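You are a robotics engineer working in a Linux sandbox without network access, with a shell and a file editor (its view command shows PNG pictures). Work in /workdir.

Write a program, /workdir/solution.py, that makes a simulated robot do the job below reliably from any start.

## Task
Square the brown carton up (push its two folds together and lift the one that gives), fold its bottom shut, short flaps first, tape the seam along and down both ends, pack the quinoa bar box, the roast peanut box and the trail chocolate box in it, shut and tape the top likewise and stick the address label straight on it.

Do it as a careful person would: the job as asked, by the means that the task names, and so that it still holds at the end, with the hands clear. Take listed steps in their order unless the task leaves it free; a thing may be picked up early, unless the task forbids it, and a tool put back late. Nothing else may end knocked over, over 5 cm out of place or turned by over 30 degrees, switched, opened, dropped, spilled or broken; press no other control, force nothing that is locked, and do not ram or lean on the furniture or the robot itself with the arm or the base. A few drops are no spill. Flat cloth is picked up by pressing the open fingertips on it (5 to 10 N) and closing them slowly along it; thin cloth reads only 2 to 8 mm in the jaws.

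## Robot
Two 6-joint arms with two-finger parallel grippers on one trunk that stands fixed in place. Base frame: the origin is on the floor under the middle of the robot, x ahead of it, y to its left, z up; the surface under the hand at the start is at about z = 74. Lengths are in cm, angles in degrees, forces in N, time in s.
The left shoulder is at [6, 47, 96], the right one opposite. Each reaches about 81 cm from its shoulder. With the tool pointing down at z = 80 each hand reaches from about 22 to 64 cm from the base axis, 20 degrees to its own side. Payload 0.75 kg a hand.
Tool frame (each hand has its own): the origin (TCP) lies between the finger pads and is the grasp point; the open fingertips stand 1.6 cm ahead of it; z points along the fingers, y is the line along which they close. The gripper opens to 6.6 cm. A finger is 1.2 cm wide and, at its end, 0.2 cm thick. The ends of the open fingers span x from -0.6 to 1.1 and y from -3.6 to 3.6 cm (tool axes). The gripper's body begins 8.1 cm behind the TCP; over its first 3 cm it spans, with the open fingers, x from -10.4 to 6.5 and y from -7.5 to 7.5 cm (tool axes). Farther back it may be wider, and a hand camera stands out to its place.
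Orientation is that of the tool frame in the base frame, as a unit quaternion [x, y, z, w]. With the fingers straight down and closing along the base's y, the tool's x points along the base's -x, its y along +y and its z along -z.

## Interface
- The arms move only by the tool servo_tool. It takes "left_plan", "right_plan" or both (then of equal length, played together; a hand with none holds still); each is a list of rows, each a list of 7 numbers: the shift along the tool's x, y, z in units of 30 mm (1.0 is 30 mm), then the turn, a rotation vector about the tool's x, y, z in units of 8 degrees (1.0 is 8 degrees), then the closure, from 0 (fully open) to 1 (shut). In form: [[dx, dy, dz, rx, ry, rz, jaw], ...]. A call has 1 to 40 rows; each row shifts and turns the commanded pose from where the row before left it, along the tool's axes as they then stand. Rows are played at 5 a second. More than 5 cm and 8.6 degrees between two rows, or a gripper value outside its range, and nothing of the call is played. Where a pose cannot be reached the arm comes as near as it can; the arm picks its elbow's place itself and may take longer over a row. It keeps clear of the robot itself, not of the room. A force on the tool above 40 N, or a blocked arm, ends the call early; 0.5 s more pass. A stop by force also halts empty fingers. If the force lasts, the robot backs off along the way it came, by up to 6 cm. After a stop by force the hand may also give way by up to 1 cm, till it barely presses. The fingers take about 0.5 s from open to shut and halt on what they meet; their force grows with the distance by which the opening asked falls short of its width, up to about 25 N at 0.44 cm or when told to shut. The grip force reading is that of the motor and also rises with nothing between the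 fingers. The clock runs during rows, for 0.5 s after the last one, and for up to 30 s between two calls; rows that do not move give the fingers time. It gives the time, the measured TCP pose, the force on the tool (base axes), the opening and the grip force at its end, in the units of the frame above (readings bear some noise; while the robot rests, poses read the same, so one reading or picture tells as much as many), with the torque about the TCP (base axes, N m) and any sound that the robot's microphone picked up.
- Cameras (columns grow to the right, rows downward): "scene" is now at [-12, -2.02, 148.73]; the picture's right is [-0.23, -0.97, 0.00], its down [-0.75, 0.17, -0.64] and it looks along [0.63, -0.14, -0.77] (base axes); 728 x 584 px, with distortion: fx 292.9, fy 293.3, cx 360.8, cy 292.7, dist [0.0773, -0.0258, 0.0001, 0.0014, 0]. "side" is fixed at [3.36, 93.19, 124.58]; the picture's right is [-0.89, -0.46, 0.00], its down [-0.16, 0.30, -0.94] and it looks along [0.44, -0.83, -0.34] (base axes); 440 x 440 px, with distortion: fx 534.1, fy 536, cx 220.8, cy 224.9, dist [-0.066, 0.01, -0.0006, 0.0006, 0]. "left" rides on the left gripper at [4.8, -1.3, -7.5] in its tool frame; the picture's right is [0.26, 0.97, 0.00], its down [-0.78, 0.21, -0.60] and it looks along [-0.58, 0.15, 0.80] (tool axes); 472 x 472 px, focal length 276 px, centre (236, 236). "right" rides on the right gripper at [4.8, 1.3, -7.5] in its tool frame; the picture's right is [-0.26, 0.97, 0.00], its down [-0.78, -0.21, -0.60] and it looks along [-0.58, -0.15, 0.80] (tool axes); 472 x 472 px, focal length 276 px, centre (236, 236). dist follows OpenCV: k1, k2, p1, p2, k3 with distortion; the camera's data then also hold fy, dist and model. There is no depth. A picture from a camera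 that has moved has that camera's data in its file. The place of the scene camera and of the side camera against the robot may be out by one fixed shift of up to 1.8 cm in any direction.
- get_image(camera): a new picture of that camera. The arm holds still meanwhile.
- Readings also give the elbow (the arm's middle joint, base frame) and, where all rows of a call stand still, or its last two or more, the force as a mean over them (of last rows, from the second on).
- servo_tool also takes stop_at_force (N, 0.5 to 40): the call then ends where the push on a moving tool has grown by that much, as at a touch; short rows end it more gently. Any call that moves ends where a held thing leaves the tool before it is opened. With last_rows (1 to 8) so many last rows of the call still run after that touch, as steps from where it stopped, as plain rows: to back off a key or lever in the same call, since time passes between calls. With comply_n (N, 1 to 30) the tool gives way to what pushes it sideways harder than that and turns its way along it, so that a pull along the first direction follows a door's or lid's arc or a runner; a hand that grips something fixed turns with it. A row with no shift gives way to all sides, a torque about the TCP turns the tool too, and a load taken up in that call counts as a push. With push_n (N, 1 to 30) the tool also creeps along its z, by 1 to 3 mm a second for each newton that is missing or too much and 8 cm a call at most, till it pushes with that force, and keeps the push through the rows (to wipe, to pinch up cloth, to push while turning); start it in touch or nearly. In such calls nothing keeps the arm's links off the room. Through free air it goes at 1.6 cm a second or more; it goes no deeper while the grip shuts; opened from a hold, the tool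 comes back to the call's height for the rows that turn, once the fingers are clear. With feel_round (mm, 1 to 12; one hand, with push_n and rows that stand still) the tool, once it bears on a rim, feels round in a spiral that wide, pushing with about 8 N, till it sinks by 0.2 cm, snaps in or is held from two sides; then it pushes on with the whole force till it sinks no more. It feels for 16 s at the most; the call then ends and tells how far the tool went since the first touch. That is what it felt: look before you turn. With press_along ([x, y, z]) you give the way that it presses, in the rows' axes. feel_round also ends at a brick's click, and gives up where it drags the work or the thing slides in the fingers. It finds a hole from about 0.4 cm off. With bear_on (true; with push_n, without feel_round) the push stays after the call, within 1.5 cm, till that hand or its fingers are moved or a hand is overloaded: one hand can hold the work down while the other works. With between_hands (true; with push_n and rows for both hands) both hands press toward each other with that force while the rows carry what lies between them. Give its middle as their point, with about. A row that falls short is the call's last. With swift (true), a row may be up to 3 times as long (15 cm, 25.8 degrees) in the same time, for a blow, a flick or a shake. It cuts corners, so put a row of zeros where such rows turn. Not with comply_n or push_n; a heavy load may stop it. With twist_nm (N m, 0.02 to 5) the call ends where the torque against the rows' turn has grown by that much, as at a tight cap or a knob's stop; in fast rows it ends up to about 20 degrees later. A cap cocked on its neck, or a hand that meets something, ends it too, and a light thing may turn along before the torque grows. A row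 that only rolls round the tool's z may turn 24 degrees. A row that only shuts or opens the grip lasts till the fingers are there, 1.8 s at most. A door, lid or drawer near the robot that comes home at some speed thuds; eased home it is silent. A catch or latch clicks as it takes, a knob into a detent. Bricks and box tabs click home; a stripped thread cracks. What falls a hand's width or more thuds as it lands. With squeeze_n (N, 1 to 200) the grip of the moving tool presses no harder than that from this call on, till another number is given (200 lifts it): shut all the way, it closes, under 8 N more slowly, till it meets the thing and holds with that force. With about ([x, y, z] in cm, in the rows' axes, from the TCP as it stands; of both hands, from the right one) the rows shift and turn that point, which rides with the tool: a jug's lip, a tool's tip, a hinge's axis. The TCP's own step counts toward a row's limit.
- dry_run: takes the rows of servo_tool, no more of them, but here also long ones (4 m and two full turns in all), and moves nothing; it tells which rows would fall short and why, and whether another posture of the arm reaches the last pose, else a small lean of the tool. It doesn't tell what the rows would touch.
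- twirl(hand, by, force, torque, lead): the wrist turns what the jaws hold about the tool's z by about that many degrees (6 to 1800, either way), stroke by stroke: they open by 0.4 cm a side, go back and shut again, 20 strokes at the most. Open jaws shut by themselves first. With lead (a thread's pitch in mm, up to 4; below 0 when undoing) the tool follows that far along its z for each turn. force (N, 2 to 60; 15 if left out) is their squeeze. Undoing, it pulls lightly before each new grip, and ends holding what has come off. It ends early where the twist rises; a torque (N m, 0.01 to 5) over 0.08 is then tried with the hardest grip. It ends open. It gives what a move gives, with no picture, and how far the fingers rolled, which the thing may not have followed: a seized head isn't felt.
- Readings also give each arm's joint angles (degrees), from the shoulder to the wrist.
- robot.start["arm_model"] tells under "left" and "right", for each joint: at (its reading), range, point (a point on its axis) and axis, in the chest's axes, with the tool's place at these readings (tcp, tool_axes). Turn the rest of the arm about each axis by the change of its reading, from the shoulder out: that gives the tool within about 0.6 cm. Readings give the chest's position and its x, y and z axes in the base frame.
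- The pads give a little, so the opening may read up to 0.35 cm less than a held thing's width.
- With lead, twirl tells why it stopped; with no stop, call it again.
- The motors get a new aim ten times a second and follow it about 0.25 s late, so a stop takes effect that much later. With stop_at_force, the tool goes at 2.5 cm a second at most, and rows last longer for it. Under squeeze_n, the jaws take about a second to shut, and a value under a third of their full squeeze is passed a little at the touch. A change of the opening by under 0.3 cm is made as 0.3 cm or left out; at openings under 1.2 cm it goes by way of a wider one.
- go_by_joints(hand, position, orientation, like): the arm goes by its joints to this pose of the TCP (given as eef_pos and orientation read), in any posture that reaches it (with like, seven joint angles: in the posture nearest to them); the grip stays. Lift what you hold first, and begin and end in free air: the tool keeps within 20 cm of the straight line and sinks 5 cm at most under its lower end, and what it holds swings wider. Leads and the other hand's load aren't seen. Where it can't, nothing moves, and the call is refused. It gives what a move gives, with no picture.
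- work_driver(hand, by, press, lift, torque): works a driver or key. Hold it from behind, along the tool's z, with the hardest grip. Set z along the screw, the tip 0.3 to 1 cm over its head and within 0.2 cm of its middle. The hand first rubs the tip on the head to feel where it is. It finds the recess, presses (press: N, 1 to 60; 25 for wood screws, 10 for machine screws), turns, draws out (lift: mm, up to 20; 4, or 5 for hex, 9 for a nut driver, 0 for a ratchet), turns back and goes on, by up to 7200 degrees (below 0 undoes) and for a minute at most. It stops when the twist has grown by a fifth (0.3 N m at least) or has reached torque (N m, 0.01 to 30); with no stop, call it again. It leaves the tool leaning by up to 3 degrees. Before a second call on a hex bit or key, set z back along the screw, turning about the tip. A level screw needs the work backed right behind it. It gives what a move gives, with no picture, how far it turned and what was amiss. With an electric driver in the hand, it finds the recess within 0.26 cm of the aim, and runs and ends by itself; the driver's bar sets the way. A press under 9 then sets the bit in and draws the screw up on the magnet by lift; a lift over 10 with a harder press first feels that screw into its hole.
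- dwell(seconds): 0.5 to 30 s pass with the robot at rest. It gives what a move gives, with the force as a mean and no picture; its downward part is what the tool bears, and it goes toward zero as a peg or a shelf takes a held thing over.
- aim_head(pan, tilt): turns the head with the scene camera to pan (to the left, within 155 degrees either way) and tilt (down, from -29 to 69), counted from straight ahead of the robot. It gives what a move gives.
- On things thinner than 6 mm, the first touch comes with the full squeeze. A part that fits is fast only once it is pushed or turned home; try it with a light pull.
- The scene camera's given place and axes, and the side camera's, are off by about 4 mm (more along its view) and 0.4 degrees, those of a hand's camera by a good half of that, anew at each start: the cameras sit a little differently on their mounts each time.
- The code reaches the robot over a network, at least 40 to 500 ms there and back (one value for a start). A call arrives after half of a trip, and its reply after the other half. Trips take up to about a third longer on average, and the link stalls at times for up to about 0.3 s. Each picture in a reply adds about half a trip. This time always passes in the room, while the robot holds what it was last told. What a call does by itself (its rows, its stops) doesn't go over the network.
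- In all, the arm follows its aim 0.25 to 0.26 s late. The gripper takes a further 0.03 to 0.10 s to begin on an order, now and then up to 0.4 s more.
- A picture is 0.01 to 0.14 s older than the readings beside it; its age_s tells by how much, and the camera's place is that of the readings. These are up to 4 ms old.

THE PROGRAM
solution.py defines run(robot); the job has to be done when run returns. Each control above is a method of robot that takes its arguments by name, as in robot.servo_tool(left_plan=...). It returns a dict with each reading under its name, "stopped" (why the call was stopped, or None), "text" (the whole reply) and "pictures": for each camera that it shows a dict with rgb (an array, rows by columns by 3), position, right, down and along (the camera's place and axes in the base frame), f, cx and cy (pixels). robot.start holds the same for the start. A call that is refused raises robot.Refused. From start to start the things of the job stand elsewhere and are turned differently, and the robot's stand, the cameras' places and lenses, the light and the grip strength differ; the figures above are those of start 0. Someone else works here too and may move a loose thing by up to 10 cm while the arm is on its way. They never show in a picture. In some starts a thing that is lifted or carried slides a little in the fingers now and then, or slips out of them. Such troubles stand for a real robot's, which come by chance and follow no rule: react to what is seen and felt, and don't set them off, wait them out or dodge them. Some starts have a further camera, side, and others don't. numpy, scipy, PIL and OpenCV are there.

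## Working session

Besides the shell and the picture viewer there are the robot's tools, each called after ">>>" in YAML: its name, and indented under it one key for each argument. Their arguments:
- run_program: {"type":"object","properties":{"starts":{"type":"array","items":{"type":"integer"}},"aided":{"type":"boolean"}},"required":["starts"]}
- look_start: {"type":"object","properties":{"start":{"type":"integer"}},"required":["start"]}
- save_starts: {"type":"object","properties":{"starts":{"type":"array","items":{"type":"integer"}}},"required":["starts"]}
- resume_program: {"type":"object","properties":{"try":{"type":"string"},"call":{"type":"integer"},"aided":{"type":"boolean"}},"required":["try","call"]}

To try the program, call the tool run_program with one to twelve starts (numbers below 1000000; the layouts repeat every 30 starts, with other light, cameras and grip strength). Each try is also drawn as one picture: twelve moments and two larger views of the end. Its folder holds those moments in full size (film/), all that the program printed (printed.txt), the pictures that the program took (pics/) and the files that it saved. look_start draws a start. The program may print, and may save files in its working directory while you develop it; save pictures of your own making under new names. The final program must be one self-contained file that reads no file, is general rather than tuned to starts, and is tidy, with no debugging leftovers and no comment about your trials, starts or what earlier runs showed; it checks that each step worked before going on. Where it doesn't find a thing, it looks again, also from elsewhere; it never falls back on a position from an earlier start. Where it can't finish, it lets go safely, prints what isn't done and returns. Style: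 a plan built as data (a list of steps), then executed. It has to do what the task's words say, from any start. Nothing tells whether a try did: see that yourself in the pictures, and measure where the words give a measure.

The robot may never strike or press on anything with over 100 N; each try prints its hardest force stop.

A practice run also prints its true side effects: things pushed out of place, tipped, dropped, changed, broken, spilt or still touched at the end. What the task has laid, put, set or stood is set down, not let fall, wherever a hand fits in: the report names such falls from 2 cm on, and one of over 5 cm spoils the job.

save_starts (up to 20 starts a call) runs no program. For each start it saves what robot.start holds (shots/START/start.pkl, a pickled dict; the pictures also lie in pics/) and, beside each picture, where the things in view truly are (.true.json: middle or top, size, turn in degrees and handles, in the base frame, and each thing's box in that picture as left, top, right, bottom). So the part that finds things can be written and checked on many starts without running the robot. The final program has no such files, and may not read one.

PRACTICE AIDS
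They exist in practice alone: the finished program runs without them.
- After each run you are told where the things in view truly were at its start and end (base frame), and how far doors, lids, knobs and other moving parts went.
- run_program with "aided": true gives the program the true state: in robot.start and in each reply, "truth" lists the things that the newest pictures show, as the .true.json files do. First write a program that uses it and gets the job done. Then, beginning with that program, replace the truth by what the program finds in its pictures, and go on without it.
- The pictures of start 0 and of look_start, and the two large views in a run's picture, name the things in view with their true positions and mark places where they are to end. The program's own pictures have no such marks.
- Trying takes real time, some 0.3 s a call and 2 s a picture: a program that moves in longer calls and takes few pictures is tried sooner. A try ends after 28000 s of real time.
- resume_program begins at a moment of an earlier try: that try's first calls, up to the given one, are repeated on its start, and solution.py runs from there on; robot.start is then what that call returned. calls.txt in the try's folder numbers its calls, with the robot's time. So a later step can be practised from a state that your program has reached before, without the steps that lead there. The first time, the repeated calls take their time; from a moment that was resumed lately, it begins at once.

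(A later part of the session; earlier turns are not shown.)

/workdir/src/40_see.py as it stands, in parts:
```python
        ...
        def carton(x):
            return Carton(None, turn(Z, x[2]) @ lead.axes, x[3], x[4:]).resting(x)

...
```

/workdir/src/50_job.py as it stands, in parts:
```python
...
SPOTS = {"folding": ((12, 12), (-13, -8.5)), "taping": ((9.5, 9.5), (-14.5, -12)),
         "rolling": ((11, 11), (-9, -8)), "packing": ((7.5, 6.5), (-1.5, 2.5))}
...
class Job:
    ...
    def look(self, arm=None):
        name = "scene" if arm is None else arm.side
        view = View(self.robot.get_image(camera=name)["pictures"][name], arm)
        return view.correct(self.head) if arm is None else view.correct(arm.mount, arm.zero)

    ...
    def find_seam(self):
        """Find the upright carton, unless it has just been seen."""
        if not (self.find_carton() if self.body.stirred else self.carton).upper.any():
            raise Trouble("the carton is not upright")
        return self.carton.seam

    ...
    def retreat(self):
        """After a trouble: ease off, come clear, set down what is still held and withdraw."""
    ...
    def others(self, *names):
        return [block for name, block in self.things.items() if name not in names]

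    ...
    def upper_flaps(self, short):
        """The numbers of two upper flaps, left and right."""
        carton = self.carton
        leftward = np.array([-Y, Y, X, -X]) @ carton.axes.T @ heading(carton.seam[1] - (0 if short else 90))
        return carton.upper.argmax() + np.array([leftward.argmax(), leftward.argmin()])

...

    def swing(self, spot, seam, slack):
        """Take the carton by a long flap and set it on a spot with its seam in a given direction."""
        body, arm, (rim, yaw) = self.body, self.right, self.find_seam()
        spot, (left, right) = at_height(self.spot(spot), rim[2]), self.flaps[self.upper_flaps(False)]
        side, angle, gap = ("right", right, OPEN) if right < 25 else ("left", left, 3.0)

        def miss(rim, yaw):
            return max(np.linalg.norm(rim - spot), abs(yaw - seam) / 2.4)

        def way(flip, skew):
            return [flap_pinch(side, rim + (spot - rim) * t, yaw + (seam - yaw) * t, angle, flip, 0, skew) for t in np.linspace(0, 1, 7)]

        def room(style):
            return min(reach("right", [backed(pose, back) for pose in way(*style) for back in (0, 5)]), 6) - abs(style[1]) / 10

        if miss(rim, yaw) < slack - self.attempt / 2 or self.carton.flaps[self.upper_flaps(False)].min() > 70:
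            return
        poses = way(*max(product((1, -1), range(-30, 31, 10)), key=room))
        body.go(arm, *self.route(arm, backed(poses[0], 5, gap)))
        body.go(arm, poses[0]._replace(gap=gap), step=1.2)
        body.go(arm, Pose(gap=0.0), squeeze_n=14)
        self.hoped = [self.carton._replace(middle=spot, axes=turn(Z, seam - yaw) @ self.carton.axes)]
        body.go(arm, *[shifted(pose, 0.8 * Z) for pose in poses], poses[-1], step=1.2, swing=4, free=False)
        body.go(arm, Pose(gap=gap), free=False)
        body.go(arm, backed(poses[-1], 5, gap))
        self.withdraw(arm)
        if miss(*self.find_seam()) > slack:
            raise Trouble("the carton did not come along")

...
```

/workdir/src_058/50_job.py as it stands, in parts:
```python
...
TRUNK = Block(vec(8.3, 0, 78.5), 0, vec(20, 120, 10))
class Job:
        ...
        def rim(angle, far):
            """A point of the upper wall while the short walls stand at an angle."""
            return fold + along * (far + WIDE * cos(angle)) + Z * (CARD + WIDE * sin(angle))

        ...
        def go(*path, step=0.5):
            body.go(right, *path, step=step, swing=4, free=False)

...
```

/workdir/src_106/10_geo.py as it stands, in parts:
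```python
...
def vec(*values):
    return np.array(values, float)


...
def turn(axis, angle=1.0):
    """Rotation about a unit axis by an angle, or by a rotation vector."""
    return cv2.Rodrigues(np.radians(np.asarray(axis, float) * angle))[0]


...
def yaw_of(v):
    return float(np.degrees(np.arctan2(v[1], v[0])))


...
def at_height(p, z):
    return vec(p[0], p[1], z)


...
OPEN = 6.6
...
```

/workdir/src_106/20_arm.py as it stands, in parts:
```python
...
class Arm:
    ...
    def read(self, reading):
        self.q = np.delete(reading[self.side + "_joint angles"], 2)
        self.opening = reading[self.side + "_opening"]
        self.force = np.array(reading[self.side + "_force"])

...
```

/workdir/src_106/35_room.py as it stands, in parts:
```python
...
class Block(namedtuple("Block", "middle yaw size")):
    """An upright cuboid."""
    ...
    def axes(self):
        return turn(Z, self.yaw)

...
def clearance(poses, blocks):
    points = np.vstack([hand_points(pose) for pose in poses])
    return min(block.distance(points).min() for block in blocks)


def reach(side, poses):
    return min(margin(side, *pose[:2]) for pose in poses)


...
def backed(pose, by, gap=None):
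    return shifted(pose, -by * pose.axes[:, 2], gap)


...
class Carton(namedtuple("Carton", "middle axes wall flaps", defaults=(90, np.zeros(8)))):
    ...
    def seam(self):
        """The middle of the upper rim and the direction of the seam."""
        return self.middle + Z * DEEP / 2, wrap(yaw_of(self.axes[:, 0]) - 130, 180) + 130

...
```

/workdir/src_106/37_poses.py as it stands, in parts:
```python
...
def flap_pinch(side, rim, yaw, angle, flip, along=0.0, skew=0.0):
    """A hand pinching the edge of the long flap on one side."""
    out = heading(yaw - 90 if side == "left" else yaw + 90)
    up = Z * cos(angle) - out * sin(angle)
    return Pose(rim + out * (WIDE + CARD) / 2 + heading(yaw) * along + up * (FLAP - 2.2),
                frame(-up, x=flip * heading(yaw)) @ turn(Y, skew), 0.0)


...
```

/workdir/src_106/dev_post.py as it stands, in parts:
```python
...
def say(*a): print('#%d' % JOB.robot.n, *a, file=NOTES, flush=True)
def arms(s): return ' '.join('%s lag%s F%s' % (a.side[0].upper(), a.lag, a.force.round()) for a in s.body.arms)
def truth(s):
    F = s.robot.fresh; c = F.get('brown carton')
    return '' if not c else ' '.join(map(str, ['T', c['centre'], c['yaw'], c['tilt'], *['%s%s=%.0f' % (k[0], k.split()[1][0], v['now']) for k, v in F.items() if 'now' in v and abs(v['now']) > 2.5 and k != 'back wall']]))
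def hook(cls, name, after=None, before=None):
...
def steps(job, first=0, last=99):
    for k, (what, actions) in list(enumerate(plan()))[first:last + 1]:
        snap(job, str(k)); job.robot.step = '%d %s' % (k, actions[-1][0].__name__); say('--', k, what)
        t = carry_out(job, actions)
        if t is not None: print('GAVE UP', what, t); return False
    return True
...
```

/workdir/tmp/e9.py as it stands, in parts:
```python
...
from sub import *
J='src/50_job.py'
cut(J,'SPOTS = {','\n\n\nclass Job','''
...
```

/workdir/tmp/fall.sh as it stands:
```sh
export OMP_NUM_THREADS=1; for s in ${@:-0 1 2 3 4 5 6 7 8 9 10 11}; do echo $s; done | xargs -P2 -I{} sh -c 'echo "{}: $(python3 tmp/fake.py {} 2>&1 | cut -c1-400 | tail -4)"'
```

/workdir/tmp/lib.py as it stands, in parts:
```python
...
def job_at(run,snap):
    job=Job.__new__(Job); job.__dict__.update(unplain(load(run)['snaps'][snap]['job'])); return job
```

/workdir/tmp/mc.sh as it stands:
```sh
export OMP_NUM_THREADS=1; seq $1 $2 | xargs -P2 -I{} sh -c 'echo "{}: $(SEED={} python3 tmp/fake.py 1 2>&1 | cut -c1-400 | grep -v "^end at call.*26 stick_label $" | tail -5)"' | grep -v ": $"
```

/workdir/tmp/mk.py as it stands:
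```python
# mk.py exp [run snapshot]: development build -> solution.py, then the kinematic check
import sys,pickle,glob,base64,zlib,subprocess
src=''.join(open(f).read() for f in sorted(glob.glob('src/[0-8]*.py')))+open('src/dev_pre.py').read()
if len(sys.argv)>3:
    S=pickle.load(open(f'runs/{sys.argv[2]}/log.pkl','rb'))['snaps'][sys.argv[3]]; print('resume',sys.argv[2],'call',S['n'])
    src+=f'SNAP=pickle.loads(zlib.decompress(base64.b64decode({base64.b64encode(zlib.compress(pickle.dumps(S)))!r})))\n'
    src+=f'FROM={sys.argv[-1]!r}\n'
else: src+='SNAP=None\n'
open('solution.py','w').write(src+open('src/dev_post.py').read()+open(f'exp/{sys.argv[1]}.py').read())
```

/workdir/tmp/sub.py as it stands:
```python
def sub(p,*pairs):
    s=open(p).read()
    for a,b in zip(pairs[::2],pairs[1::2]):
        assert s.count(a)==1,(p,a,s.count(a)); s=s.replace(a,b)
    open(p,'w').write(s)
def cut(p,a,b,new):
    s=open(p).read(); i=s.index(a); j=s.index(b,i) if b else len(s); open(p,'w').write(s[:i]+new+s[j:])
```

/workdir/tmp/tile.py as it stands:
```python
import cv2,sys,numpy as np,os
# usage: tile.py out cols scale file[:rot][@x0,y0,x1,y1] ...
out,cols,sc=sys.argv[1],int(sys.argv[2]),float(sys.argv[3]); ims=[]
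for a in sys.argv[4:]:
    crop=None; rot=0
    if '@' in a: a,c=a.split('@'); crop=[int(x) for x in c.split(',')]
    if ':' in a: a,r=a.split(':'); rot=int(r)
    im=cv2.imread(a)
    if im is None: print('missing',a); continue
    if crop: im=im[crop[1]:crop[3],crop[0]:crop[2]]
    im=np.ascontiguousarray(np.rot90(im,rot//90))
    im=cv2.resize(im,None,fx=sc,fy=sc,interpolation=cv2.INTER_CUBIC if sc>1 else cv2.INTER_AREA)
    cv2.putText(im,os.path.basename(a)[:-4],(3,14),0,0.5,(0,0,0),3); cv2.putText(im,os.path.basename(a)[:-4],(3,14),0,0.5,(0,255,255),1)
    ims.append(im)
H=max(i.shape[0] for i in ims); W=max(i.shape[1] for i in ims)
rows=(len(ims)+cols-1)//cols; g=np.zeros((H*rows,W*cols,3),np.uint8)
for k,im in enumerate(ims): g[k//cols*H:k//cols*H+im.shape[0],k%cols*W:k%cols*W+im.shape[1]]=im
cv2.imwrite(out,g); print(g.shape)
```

View /workdir/tmp/a.png

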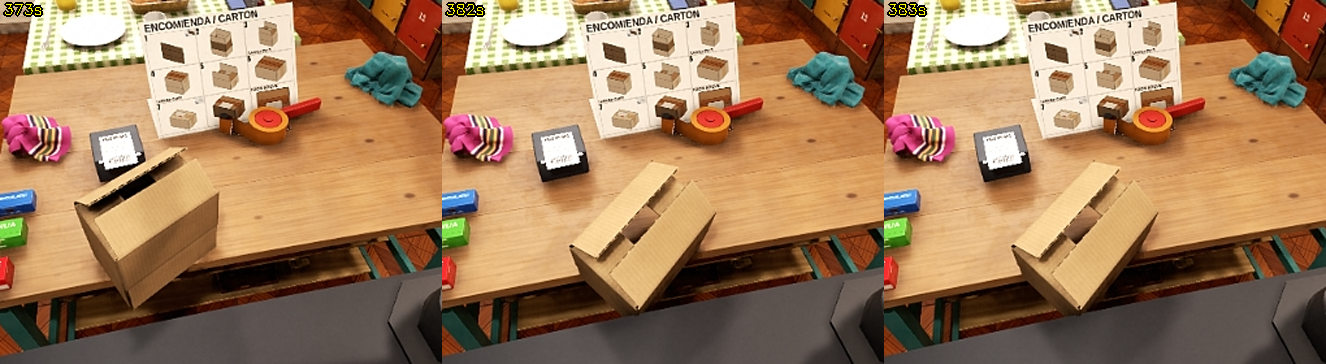

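```bash
cd /workdir && cat > exp/sw.py <<'E'
def dev(job):
    hook(Body, 'move', lambda *a: (JOB.look(None, 'm'), say(arms(JOB), truth(JOB)), JOB.look(JOB.right, 'm')))
    job.swing("taping", 138, 2.8)
E
python3 tmp/mk.py sw 110_start63 end 13
```

```text
resume 110_start63 call 372
```

>>> resume_program:
  try: "110_start63"
  call: 372
  aided: true

```text
start 63: the program ran to its end; ended at 1032 s after 40 calls; force stops 0; side effects: parcel back is still touched; picture: runs/112_start63/film.png
truly, at the start (base frame, cm): brown carton middle [51.4, -16.3, 74.2], turned -88.0 degrees; quinoa bar box middle [41.2, 2.2, 75.9], turned -38.0 degrees; brown carton inside top [46.9, -16.4, 81.8], turned -88.0 degrees; roast peanut box middle [41.7, 12.8, 76.0], turned -13.0 degrees; trail chocolate box middle [53.0, 5.4, 75.5], turned -83.0 degrees; address label middle [62.7, 4.5, 81.5], turned -84.0 degrees; brown carton front bottom flap middle [42.5, -16.5, 74.2], turned to 0.0 degrees (shut 90.0, open 0.0); brown carton back bottom flap middle [43.0, -31.5, 75.1], turned to 0.0 degrees (shut 90.0, open 0.0); brown carton left bottom flap middle [42.8, -13.0, 74.8], turned to 0.0 degrees (shut 90.0, open 0.0); brown carton right bottom flap middle [43.5, -35.0, 74.4], turned to -0.0 degrees (shut 90.0, open 0.0); brown carton back wall middle [51.9, -31.2, 75.1], turned to 178.0 degrees (shut 90.0, open 0.0); brown carton left wall middle [51.3, -12.8, 74.8], turned to 2.0 degrees (shut 90.0, open 0.0); brown carton front top flap middle [60.3, -16.0, 74.2], turned to 0.0 degrees (shut 90.0, open 0.0); brown carton left top flap middle [59.8, -12.5, 74.8], turned to 0.0 degrees (shut 90.0, open 0.0); brown carton back top flap middle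 [60.7, -31.0, 75.1], turned to 0.0 degrees (shut 90.0, open 0.0); label feeder middle [65.3, 4.8, 77.7], turned -84.0 degrees
truly, at the end (base frame, cm): brown carton middle [36.1, -5.3, 88.0], turned 126.0 degrees; quinoa bar box middle [46.9, 30.5, 75.9], turned -89.0 degrees; brown carton inside top [29.0, -9.8, 90.7], turned 126.0 degrees; roast peanut box middle [37.1, 31.4, 76.0], turned -89.0 degrees; trail chocolate box middle [55.9, 29.9, 75.5], turned -90.0 degrees; address label middle [62.7, 4.5, 81.5], turned -84.0 degrees
truly, parts that move: brown carton front bottom flap turns from 90 (shut) to 0 (open) degrees: 0 at the start, 0 to 80.6 on the way, 53.3 at the end; brown carton back bottom flap turns from 90 (shut) to 0 (open) degrees: 0 at the start, 0 to 79.7 on the way, 53.1 at the end; brown carton left bottom flap turns from 90 (shut) to 0 (open) degrees: 0 at the start, 0 to 91.8 on the way, 91.7 at the end; brown carton right bottom flap turns from 90 (shut) to 0 (open) degrees: -0 at the start, -0 to 91.3 on the way, 91.2 at the end; brown carton back wall turns from 90 (shut) to 0 (open) degrees: 178 at the start, 91.9 to 178 on the way, 91.9 at the end; brown carton left wall turns from 90 (shut) to 0 (open) degrees: 2 at the start, 2 to 88.1 on the way, 88.1 at the end; brown carton front top flap turns from 90 (shut) to 0 (open) degrees: 0 at the start, -0.2 to 1.4 on the way, -0.2 at the end; brown carton left top flap turns from 90 (shut) to 0 (open) degrees: 0 at the start, 0 to 0 on the way, 0 at the end
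#411  TROUBLE the carton was not found
>> #412 Trouble('the carton was not found') [('find_seam', 974), ('find_carton', 962), ('seek', 915)] raise Trouble(f"the {name} was not found")
end at call 412
```

```bash
cd /workdir; R=runs/112_start63; head -10 $R/notes.txt | cut -c1-220; python3 tmp/tile.py tmp/a.png 4 1.3 $(ls $R/*sm.png | head -7 | sed 's/$/@230,200,490,440/');  python3 tmp/tile.py tmp/b.png 3 0.8 $(ls $R/*rm.png | head -6)
```

```text
#373 carton [37.9 -1.5 86.5] yaw 119 wall 88 q 0.69 [74. 52. -2. 92.] T [44.4, 2.2, 86.6] 119.0 90 rw=87 rb=91
#375 L lag[ 0.5 -0.1 -0.1] F[ 1. -0.  2.] R lag[-29.3  50.5 -26.1] F[0. 0. 1.] T [44.4, 2.2, 86.6] 119.0 90 rw=87 rb=91
#379 L lag[ 0.5 -0.1 -0. ] F[0. 0. 2.] R lag[-0.7  0.5 -0.8] F[-2. -5.  5.] T [40.8, 7.3, 87.1] 117.0 94 lb=92 fb=76 lw=88 bb=70 rb=91 rw=88
#382 L lag[ 0.5 -0.1 -0. ] F[0. 1. 2.] R lag[ 0.4 -0.3  0.2] F[-2. -6.  5.] T [40.6, 7.4, 87.2] 117.0 94 lb=92 fb=66 lw=87 bb=69 rb=91 rw=87
#385 L lag[ 0.5 -0.1 -0. ] F[ 1. -1.  2.] R lag[ 0.9 -1.3 -0.1] F[-0.  4.  9.] T [40.9, -1.2, 86.6] 132.0 90 lb=92 fb=68 lw=87 bb=78 rb=91 rw=87
#388 L lag[ 0.5 -0.1 -0. ] F[ 1. -0.  2.] R lag[ 1.  -1.3 -0. ] F[-2.  3.  9.] T [40.9, -1.2, 86.6] 132.0 90 lb=92 fb=81 lw=87 bb=80 rb=91 rw=87
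#391 L lag[ 0.5 -0.1 -0. ] F[1. 1. 2.] R lag[-0.3  0.5  0.9] F[ 2.  4. -1.] T [39.0, -5.0, 87.0] 128.0 93 fb=66 lb=92 lw=87 bb=53 rb=91 rw=87
#394 L lag[ 0.5 -0.1 -0. ] F[ 1. -1.  2.] R lag[ 0.1  0.1 -0.2] F[-3.  2. -2.] T [36.1, -5.3, 88.0] 126.0 102
#396 carton [ 32.5 -10.1  86.5] yaw 129 wall 82 q 0.31 [86. 44. 59. 65.] T [36.1, -5.3, 88.0] 126.0 102
#396 carton [52.4 -3.1 86.5] yaw 98 wall 90 q 0.25 [93.  0. 93. 63.] T [36.1, -5.3, 88.0] 126.0 102
(624, 1352, 3)
(756, 1134, 3)
```

View /workdir/tmp/a.png

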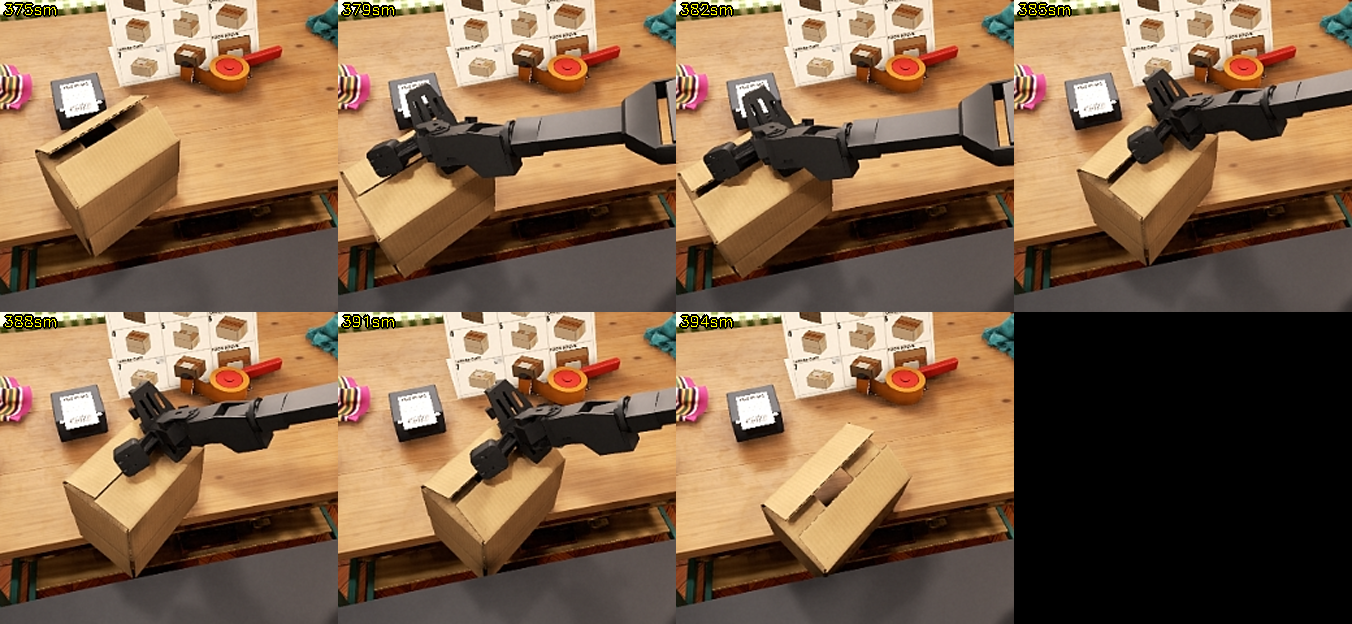

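```bash
cd /workdir && cat > tmp/e.py <<'E'
exec(open('tmp/sub.py').read())
cut('src/50_job.py','    def swing(self','        body.go(arm, *self.route(arm, backed(poses[0], 5, gap)))','''    def swing(self, spot, seam, slack):
        """Take the carton by a long flap and set it on a spot with its seam in a given direction."""
        body, (rim, yaw) = self.body, self.find_seam()
        spot, angles = at_height(self.spot(spot), rim[2]), dict(zip(("left", "right"), self.flaps[self.upper_flaps(False)]))
        if angles["right"] < 25:
            gap, holds = OPEN, [(self.right, "right", 0, 0)]
        else:       # a leaning flap is taken by its end, where the other one is not in the way
            gap, holds = 3.4, [(self.left, "right", 9, -65), (self.left, "left", 9, -65), (self.right, "left", -9, 65)]

        def miss(rim, yaw):
            return max(np.linalg.norm(rim - spot), abs(yaw - seam) / 2.4)

        def way(arm, side, along, slant, flip, skew):
            poses = [flap_pinch(side, rim + (spot - rim) * t, yaw + (seam - yaw) * t, angles[side], flip, along, flip * slant + skew)
                     for t in np.linspace(0, 1, 7)]
            return min(reach(arm.side, poses + [backed(pose, 5) for pose in poses]), 6) - abs(skew) / 10, arm, poses

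        if miss(rim, yaw) < slack - self.attempt / 2 or self.carton.flaps[self.upper_flaps(False)].min() > 70:
            return
        _, arm, poses = max((way(*hold, flip, skew) for hold, flip, skew in product(holds, (1, -1), range(-30, 31, 10))), key=lambda option: option[0])
''')
E
python3 tmp/e.py; cat > tmp/x2.py <<'E'
exec(open('/workdir/tmp/lib.py').read())
class Stop(Exception): pass
for run in ('106_start63','106_start60','106_start79'):
  job=job_at(run,'13'); c0=job.carton
  class A: pass
  job.left,job.right=A(),A(); job.left.side,job.right.side='left','right'; job.body=A(); job.body.go=None; job.find_seam=lambda: job.carton.seam
  def route(arm,p): raise Stop('%s%3.0f h%4.0f p%2.0f x%+.1f c%.1f'%(arm.side[0],reach(arm.side,[p]),yaw_of(p.axes[:,2]),np.degrees(np.arcsin(-p.axes[2,2])),p.axes[2,0],clearance([p,backed(p,-5)],job.others('carton')+[TRUNK,Block(job.carton.middle-3*Z,job.carton.seam[1],vec(22.7,15.7,16))])))
  job.route=route
  for d in ((-4,10),(0,-10),(8,0),(-6,-5)):
    o=[]
    for a in (-25,0,25):
        job.carton=c0._replace(middle=c0.middle+vec(*d,0),axes=turn(Z,a)@c0.axes)
        try: job.swing('taping',138,2.8)
        except Stop as s: o.append(str(s))
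    print(d,*o,sep=' | ')
E
python3 tmp/x2.py
```

```text
(-4, 10) | r 39 h  94 p15 x+0.5 c0.9 | l 47 h -21 p15 x-0.5 c0.7 | l 35 h   4 p15 x-0.5 c0.7
(0, -10) | l 19 h -46 p15 x-0.5 c0.7 | l 22 h -21 p15 x-0.5 c0.7 | r 20 h 115 p30 x+0.3 c0.7
(8, 0) | r 22 h  94 p15 x+0.5 c0.9 | l 35 h -21 p15 x-0.5 c0.7 | l 13 h   4 p15 x-0.5 c0.7
(-6, -5) | l 27 h -46 p15 x-0.5 c0.7 | l 32 h -21 p15 x-0.5 c0.7 | l 19 h -28 p 9 x+0.6 c0.7
(-4, 10) | l 14 h -46 p15 x-0.5 c0.7 | l 50 h -21 p15 x-0.5 c0.7 | l 32 h   4 p15 x-0.5 c0.7
(0, -10) | l 22 h -46 p15 x-0.5 c0.7 | l 19 h -21 p15 x-0.5 c0.7 | r 11 h 125 p25 x+0.4 c0.7
(8, 0) | l  7 h -46 p15 x-0.5 c0.7 | l 34 h -21 p15 x-0.5 c0.7 | l 10 h   4 p15 x-0.5 c0.7
(-6, -5) | l 30 h -46 p15 x-0.5 c0.7 | l 29 h -21 p15 x-0.5 c0.7 | l 14 h -28 p 9 x+0.6 c0.7
(-4, 10) | l 15 h -47 p15 x-0.5 c0.7 | l 48 h -22 p15 x-0.5 c0.7 | l 32 h   3 p15 x-0.5 c0.7
(0, -10) | l 22 h -47 p15 x-0.5 c0.7 | l 21 h -22 p15 x-0.5 c0.7 | r 14 h 124 p25 x+0.4 c0.7
(8, 0) | l  6 h -47 p15 x-0.5 c0.7 | l 36 h -22 p15 x-0.5 c0.7 | l 13 h   3 p15 x-0.5 c0.7
(-6, -5) | l 31 h -47 p15 x-0.5 c0.7 | l 30 h -22 p15 x-0.5 c0.7 | l 24 h -37 p15 x+0.5 c0.9
```

```bash
cd /workdir && cat > exp/sw.py <<'E'
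def dev(job):
    ON = [1]
    hook(Body, 'move', lambda *a: ON[0] and (JOB.look(None, 'm'), say(arms(JOB), truth(JOB))))
    SPOTS['a'] = ((13, 13), (-20, -20))
    for spot, yaw in (("taping", 138), ("a", 160), ("taping", 138)):
        say('==', spot, job.spot(spot), yaw)
        try: job.swing(spot, yaw, 2.8)
        except Trouble: job.retreat()
    ON[0] = 0
    steps(job, 13, 13)
E
python3 tmp/mk.py sw 110_start63 end 13
```

```text
resume 110_start63 call 372
```

>>> resume_program:
  try: "110_start63"
  call: 372
  aided: true

```text
start 63: the program ran to its end; ended at 1354 s after 154 calls; force stops 0; side effects: none; picture: runs/113_start63/film.png
truly, at the start (base frame, cm): brown carton middle [51.4, -16.3, 74.2], turned -88.0 degrees; quinoa bar box middle [41.2, 2.2, 75.9], turned -38.0 degrees; brown carton inside top [46.9, -16.4, 81.8], turned -88.0 degrees; roast peanut box middle [41.7, 12.8, 76.0], turned -13.0 degrees; trail chocolate box middle [53.0, 5.4, 75.5], turned -83.0 degrees; address label middle [62.7, 4.5, 81.5], turned -84.0 degrees; brown carton front bottom flap middle [42.5, -16.5, 74.2], turned to 0.0 degrees (shut 90.0, open 0.0); brown carton back bottom flap middle [43.0, -31.5, 75.1], turned to 0.0 degrees (shut 90.0, open 0.0); brown carton left bottom flap middle [42.8, -13.0, 74.8], turned to 0.0 degrees (shut 90.0, open 0.0); brown carton right bottom flap middle [43.5, -35.0, 74.4], turned to -0.0 degrees (shut 90.0, open 0.0); brown carton back wall middle [51.9, -31.2, 75.1], turned to 178.0 degrees (shut 90.0, open 0.0); brown carton left wall middle [51.3, -12.8, 74.8], turned to 2.0 degrees (shut 90.0, open 0.0); brown carton front top flap middle [60.3, -16.0, 74.2], turned to 0.0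 degrees (shut 90.0, open 0.0); brown carton left top flap middle [59.8, -12.5, 74.8], turned to 0.0 degrees (shut 90.0, open 0.0); brown carton back top flap middle [60.7, -31.0, 75.1], turned to 0.0 degrees (shut 90.0, open 0.0); label feeder middle [65.3, 4.8, 77.7], turned -84.0 degrees
truly, at the end (base frame, cm): brown carton middle [47.3, -6.2, 86.6], turned 139.0 degrees; quinoa bar box middle [46.9, 30.5, 75.9], turned -89.0 degrees; brown carton inside top [42.3, -12.0, 91.1], turned 139.0 degrees; roast peanut box middle [37.1, 31.4, 76.0], turned -89.0 degrees; trail chocolate box middle [55.9, 29.9, 75.5], turned -90.0 degrees; address label middle [62.7, 4.5, 81.5], turned -84.0 degrees; red tape gun middle [49.8, -49.7, 76.9], turned 16.0 degrees
truly, parts that move: brown carton front bottom flap turns from 90 (shut) to 0 (open) degrees: 0 at the start, 0 to 90.4 on the way, 90.3 at the end; brown carton back bottom flap turns from 90 (shut) to 0 (open) degrees: 0 at the start, 0 to 90.3 on the way, 90.3 at the end; brown carton left bottom flap turns from 90 (shut) to 0 (open) degrees: 0 at the start, 0 to 91.8 on the way, 91.7 at the end; brown carton right bottom flap turns from 90 (shut) to 0 (open) degrees: -0 at the start, -0 to 91.3 on the way, 91.1 at the end; brown carton back wall turns from 90 (shut) to 0 (open) degrees: 178 at the start, 92.6 to 178 on the way, 92.6 at the end; brown carton left wall turns from 90 (shut) to 0 (open) degrees: 2 at the start, 2 to 87.4 on the way, 87.4 at the end; brown carton front top flap turns from 90 (shut) to 0 (open) degrees: 0 at the start, -0.9 to 1.5 on the way, 0.5 at the end; brown carton left top flap turns from 90 (shut) to 0 (open) degrees: 0 at the start, 0 to 0 on the way, 0 at the end
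#489 13 check_tape TROUBLE the move was stopped: stopped in row 16 (right hand): the held thing left the tool; the commanded pose is now the measured one
end at call 526 13 check_tape
```

```bash
cd /workdir; R=runs/113_start63; grep -v roller $R/notes.txt | sed -e 's/  */ /g' -e 's/ [lr][bw]=[0-9]*//g' | cut -c1-150 | head -60
```

```text
#372 == taping [ 42.2 -12. 0. ] 138
#373 carton [37.9 -1.5 86.5] yaw 119 wall 88 q 0.69 [74. 52. -2. 92.] T [44.4, 2.2, 86.6] 119.0 90
#375 L lag[ 0.7 -1.3 3.7] F[ 0. -1. 2.] R lag[-38.1 -14.5 -34.8] F[-6. -1. -5.] T [44.4, 2.2, 86.6] 119.0 90 fb=53 bb=53
#377 L lag[0.1 0.2 0.1] F[-2. 3. 1.] R lag[-38.1 -14.5 -34.8] F[-7. -0. -6.] T [45.0, 1.5, 86.6] 119.0 90 fb=53 bb=53
#379 L lag[-0.2 0.1 -0.3] F[-2. 4. 3.] R lag[-38.1 -14.5 -34.8] F[-7. 0. -5.] T [44.9, 1.4, 86.6] 119.0 90 fb=55 bb=53
#381 L lag[-0.2 -0.1 -0.3] F[-1. 4. 3.] R lag[-38.1 -14.5 -34.8] F[-7. -1. -4.] T [48.0, -6.5, 86.6] 138.0 90 fb=53 bb=53
#383 L lag[-0.2 -0.1 -0.1] F[-1. 3. 2.] R lag[-38.1 -14.5 -34.8] F[-7. -1. -6.] T [48.0, -6.5, 86.6] 138.0 90 fb=53 bb=53
#385 L lag[0.3 0.1 0.1] F[ 2. -5. -2.] R lag[-38.1 -14.5 -34.8] F[-6. -1. -5.] T [48.0, -6.5, 86.6] 138.0 90 fb=53 bb=53
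#387 L lag[-0. 0. -0.3] F[2. 0. 0.] R lag[-38. -14.5 -34.9] F[-6. 0. -4.] T [48.0, -6.5, 86.6] 138.0 90
#388 carton [ 42.9 -12.4 86.5] yaw 137 wall 87 q 0.63 [54. 52. 88. 94.] T [48.0, -6.5, 86.6] 138.0 90
#388 == a [ 45.8 -20. 0. ] 160
#391 L lag[-0.4 -0.1 0.4] F[ 0. -2. 2.] R lag[-38. -14.5 -34.9] F[-6. -1. -5.] T [48.0, -6.5, 86.6] 138.0 90 bb=53 fb=53
#393 L lag[ 0.3 -0. -0.2] F[-2. 4. 1.] R lag[-38. -14.5 -34.9] F[-7. -1. -5.] T [48.0, -6.5, 86.6] 138.0 90 bb=53 fb=53
#395 L lag[-0.1 0.1 0.2] F[-2. 4. -1.] R lag[-38. -14.5 -34.9] F[-5. -1. -5.] T [48.1, -6.5, 86.7] 138.0 90 bb=54 fb=53
#397 L lag[ 0.1 -0. 0. ] F[-1. 6. 2.] R lag[-38. -14.5 -34.9] F[-6. -1. -4.] T [48.4, -12.2, 86.6] 161.0 90 bb=53 fb=53
#399 L lag[0.2 0. 0.1] F[-2. 7. 3.] R lag[-38. -14.5 -34.9] F[-6. -1. -4.] T [48.4, -12.2, 86.6] 161.0 90 bb=53 fb=53
#401 L lag[-0.1 -0. 0.5] F[ 1. -7. -3.] R lag[-38. -14.5 -34.9] F[-6. -0. -5.] T [48.4, -12.2, 86.6] 161.0 90 bb=53 fb=53
#404 L lag[-0. 0.2 -0.2] F[4. 0. 1.] R lag[-38. -14.5 -34.9] F[-6. -1. -5.] T [48.4, -12.2, 86.6] 161.0 90
#405 carton [ 45.8 -19.8 86.5] yaw 160 wall 88 q 0.59 [54. 54. 79. 96.] T [48.4, -12.2, 86.6] 161.0 90
#405 == taping [ 42.2 -12. 0. ] 138
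#408 L lag[-0.2 -0.2 0. ] F[ 1. -1. 1.] R lag[-38. -14.5 -34.9] F[-6. -2. -5.] T [48.4, -12.2, 86.6] 161.0 90 bb=53 fb=53
#410 L lag[ 0.1 -0.1 -0.2] F[-2. 8. 2.] R lag[-38. -14.5 -34.9] F[-6. -0. -6.] T [48.4, -12.2, 86.6] 161.0 90 bb=53 fb=53
#412 L lag[-0. 0.1 0.1] F[0. 4. 3.] R lag[-38. -14.5 -34.9] F[-5. 0. -5.] T [48.4, -12.2, 86.6] 161.0 90 bb=54 fb=53
#414 L lag[ 0.1 0.1 -0. ] F[ 0. -2. 4.] R lag[-38. -14.5 -34.9] F[-6. -1. -5.] T [47.2, -6.1, 86.7] 139.0 90 bb=54 fb=53
#416 L lag[ 0.3 0.2 -0. ] F[-1. 1. 7.] R lag[-38. -14.5 -34.9] F[-5. -1. -5.] T [47.3, -6.2, 86.6] 139.0 90 bb=53 fb=53
#418 L lag[-0.3 -0.1 0.2] F[ 2. -4. -2.] R lag[-38. -14.5 -34.9] F[-6. -0. -5.] T [47.4, -6.1, 86.6] 139.0 90 bb=53 fb=53
#421 L lag[ 0.1 0. -0.2] F[ 1. -1. -0.] R lag[-38. -14.5 -34.9] F[-6. -2. -5.] T [47.4, -6.1, 86.6] 139.0 90
#422 carton [ 42.3 -12.1 86.5] yaw 139 wall 88 q 0.67 [ 54. 53. -32. 93.] T [47.4, -6.1, 86.6] 139.0 90
#422 -- 13 tape the bottom
#441 carton [ 42.3 -12.1 86.5] yaw 139 wall 87 q 0.69 [ 54. 54. -32. 93.] T [47.4, -6.1, 86.6] 139.0 90
#444 carton [ 42.1 -12.3 86.5] yaw 138 wall 87 q 0.52 [90. 90. 90. 90.] T [47.2, -6.3, 86.6] 139.0 90 bb=90 fb=90
#455 gauge [-0.6 0.3 3.5] q 12
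#455 carton [ 42.1 -12.2 86.5] yaw 138 wall 87 q 0.51 [90. 90. 90. 90.] T [47.2, -6.3, 86.6] 139.0 90 bb=90 fb=90
#463 gauge [ 0.2 -0.4 -0.5] q 12
#463 carton [ 42.1 -12.2 86.5] yaw 138 wall 86 q 0.45 [90. 90. 90. 90.] T [47.2, -6.3, 86.6] 139.0 90 bb=90 fb=90
#472 gauge [ 0.3 -0.3 0.1] q 9
#472 carton [ 42.3 -12.3 86.5] yaw 138 wall 86 q 0.58 [90. 90. 90. 90.] T [47.2, -6.3, 86.6] 139.0 90 fb=90 bb=90
#489 TROUBLE the move was stopped: stopped in row 16 (right hand): the held thing left the tool; the commanded pose is now the measured one [('put_gun
#496 carton [ 42.3 -12.2 86.5] yaw 139 wall 87 q 0.54 [90. 90. 90. 90.] T [47.3, -6.2, 86.6] 139.0 90
#522 carton [ 42.3 -12.2 86.5] yaw 139 wall 87 q 0.56 [90. 90. 90. 90.] T [47.3, -6.2, 86.6] 139.0 90
#523 taped [1 1 1 1 1 1 1 1 1 1 1 1 1]
#525 taped [1 1 1 1 1 1 1 1 1 1 1 1 1]
```

```bash
cd /workdir && for d in runs/106_*; do grep -m1 gauge $d/notes.txt; done; sh tmp/fall.sh 0 3 9 2>&1 | tail; sh tmp/mc.sh 1 10; python3 tmp/mk.py diag; rm -rf src_114; cp -r src src_114
```

```text
#248    gauge [-0.9  0.1  2.5] q 10
#244    gauge [0.  0.5 0.2] q 11
#255    gauge [-0.3 -0.   2.6] q 10
#254    gauge [-0.5  0.6  2.9] q 7
#249    gauge [-0.4  0.4  3. ] q 11
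#247    gauge [-0.4  0.1  1.6] q 7
#254    gauge [-0.1  0.3 -0.3] q 14
#249    gauge [ 0.1 -0.2 -1.7] q 12
#255    gauge [ 0.1  0.1 -0.2] q 13
0: end at call 527 26 stick_label 
3: end at call 528 26 stick_label 
9: end at call 530 26 stick_label 
```

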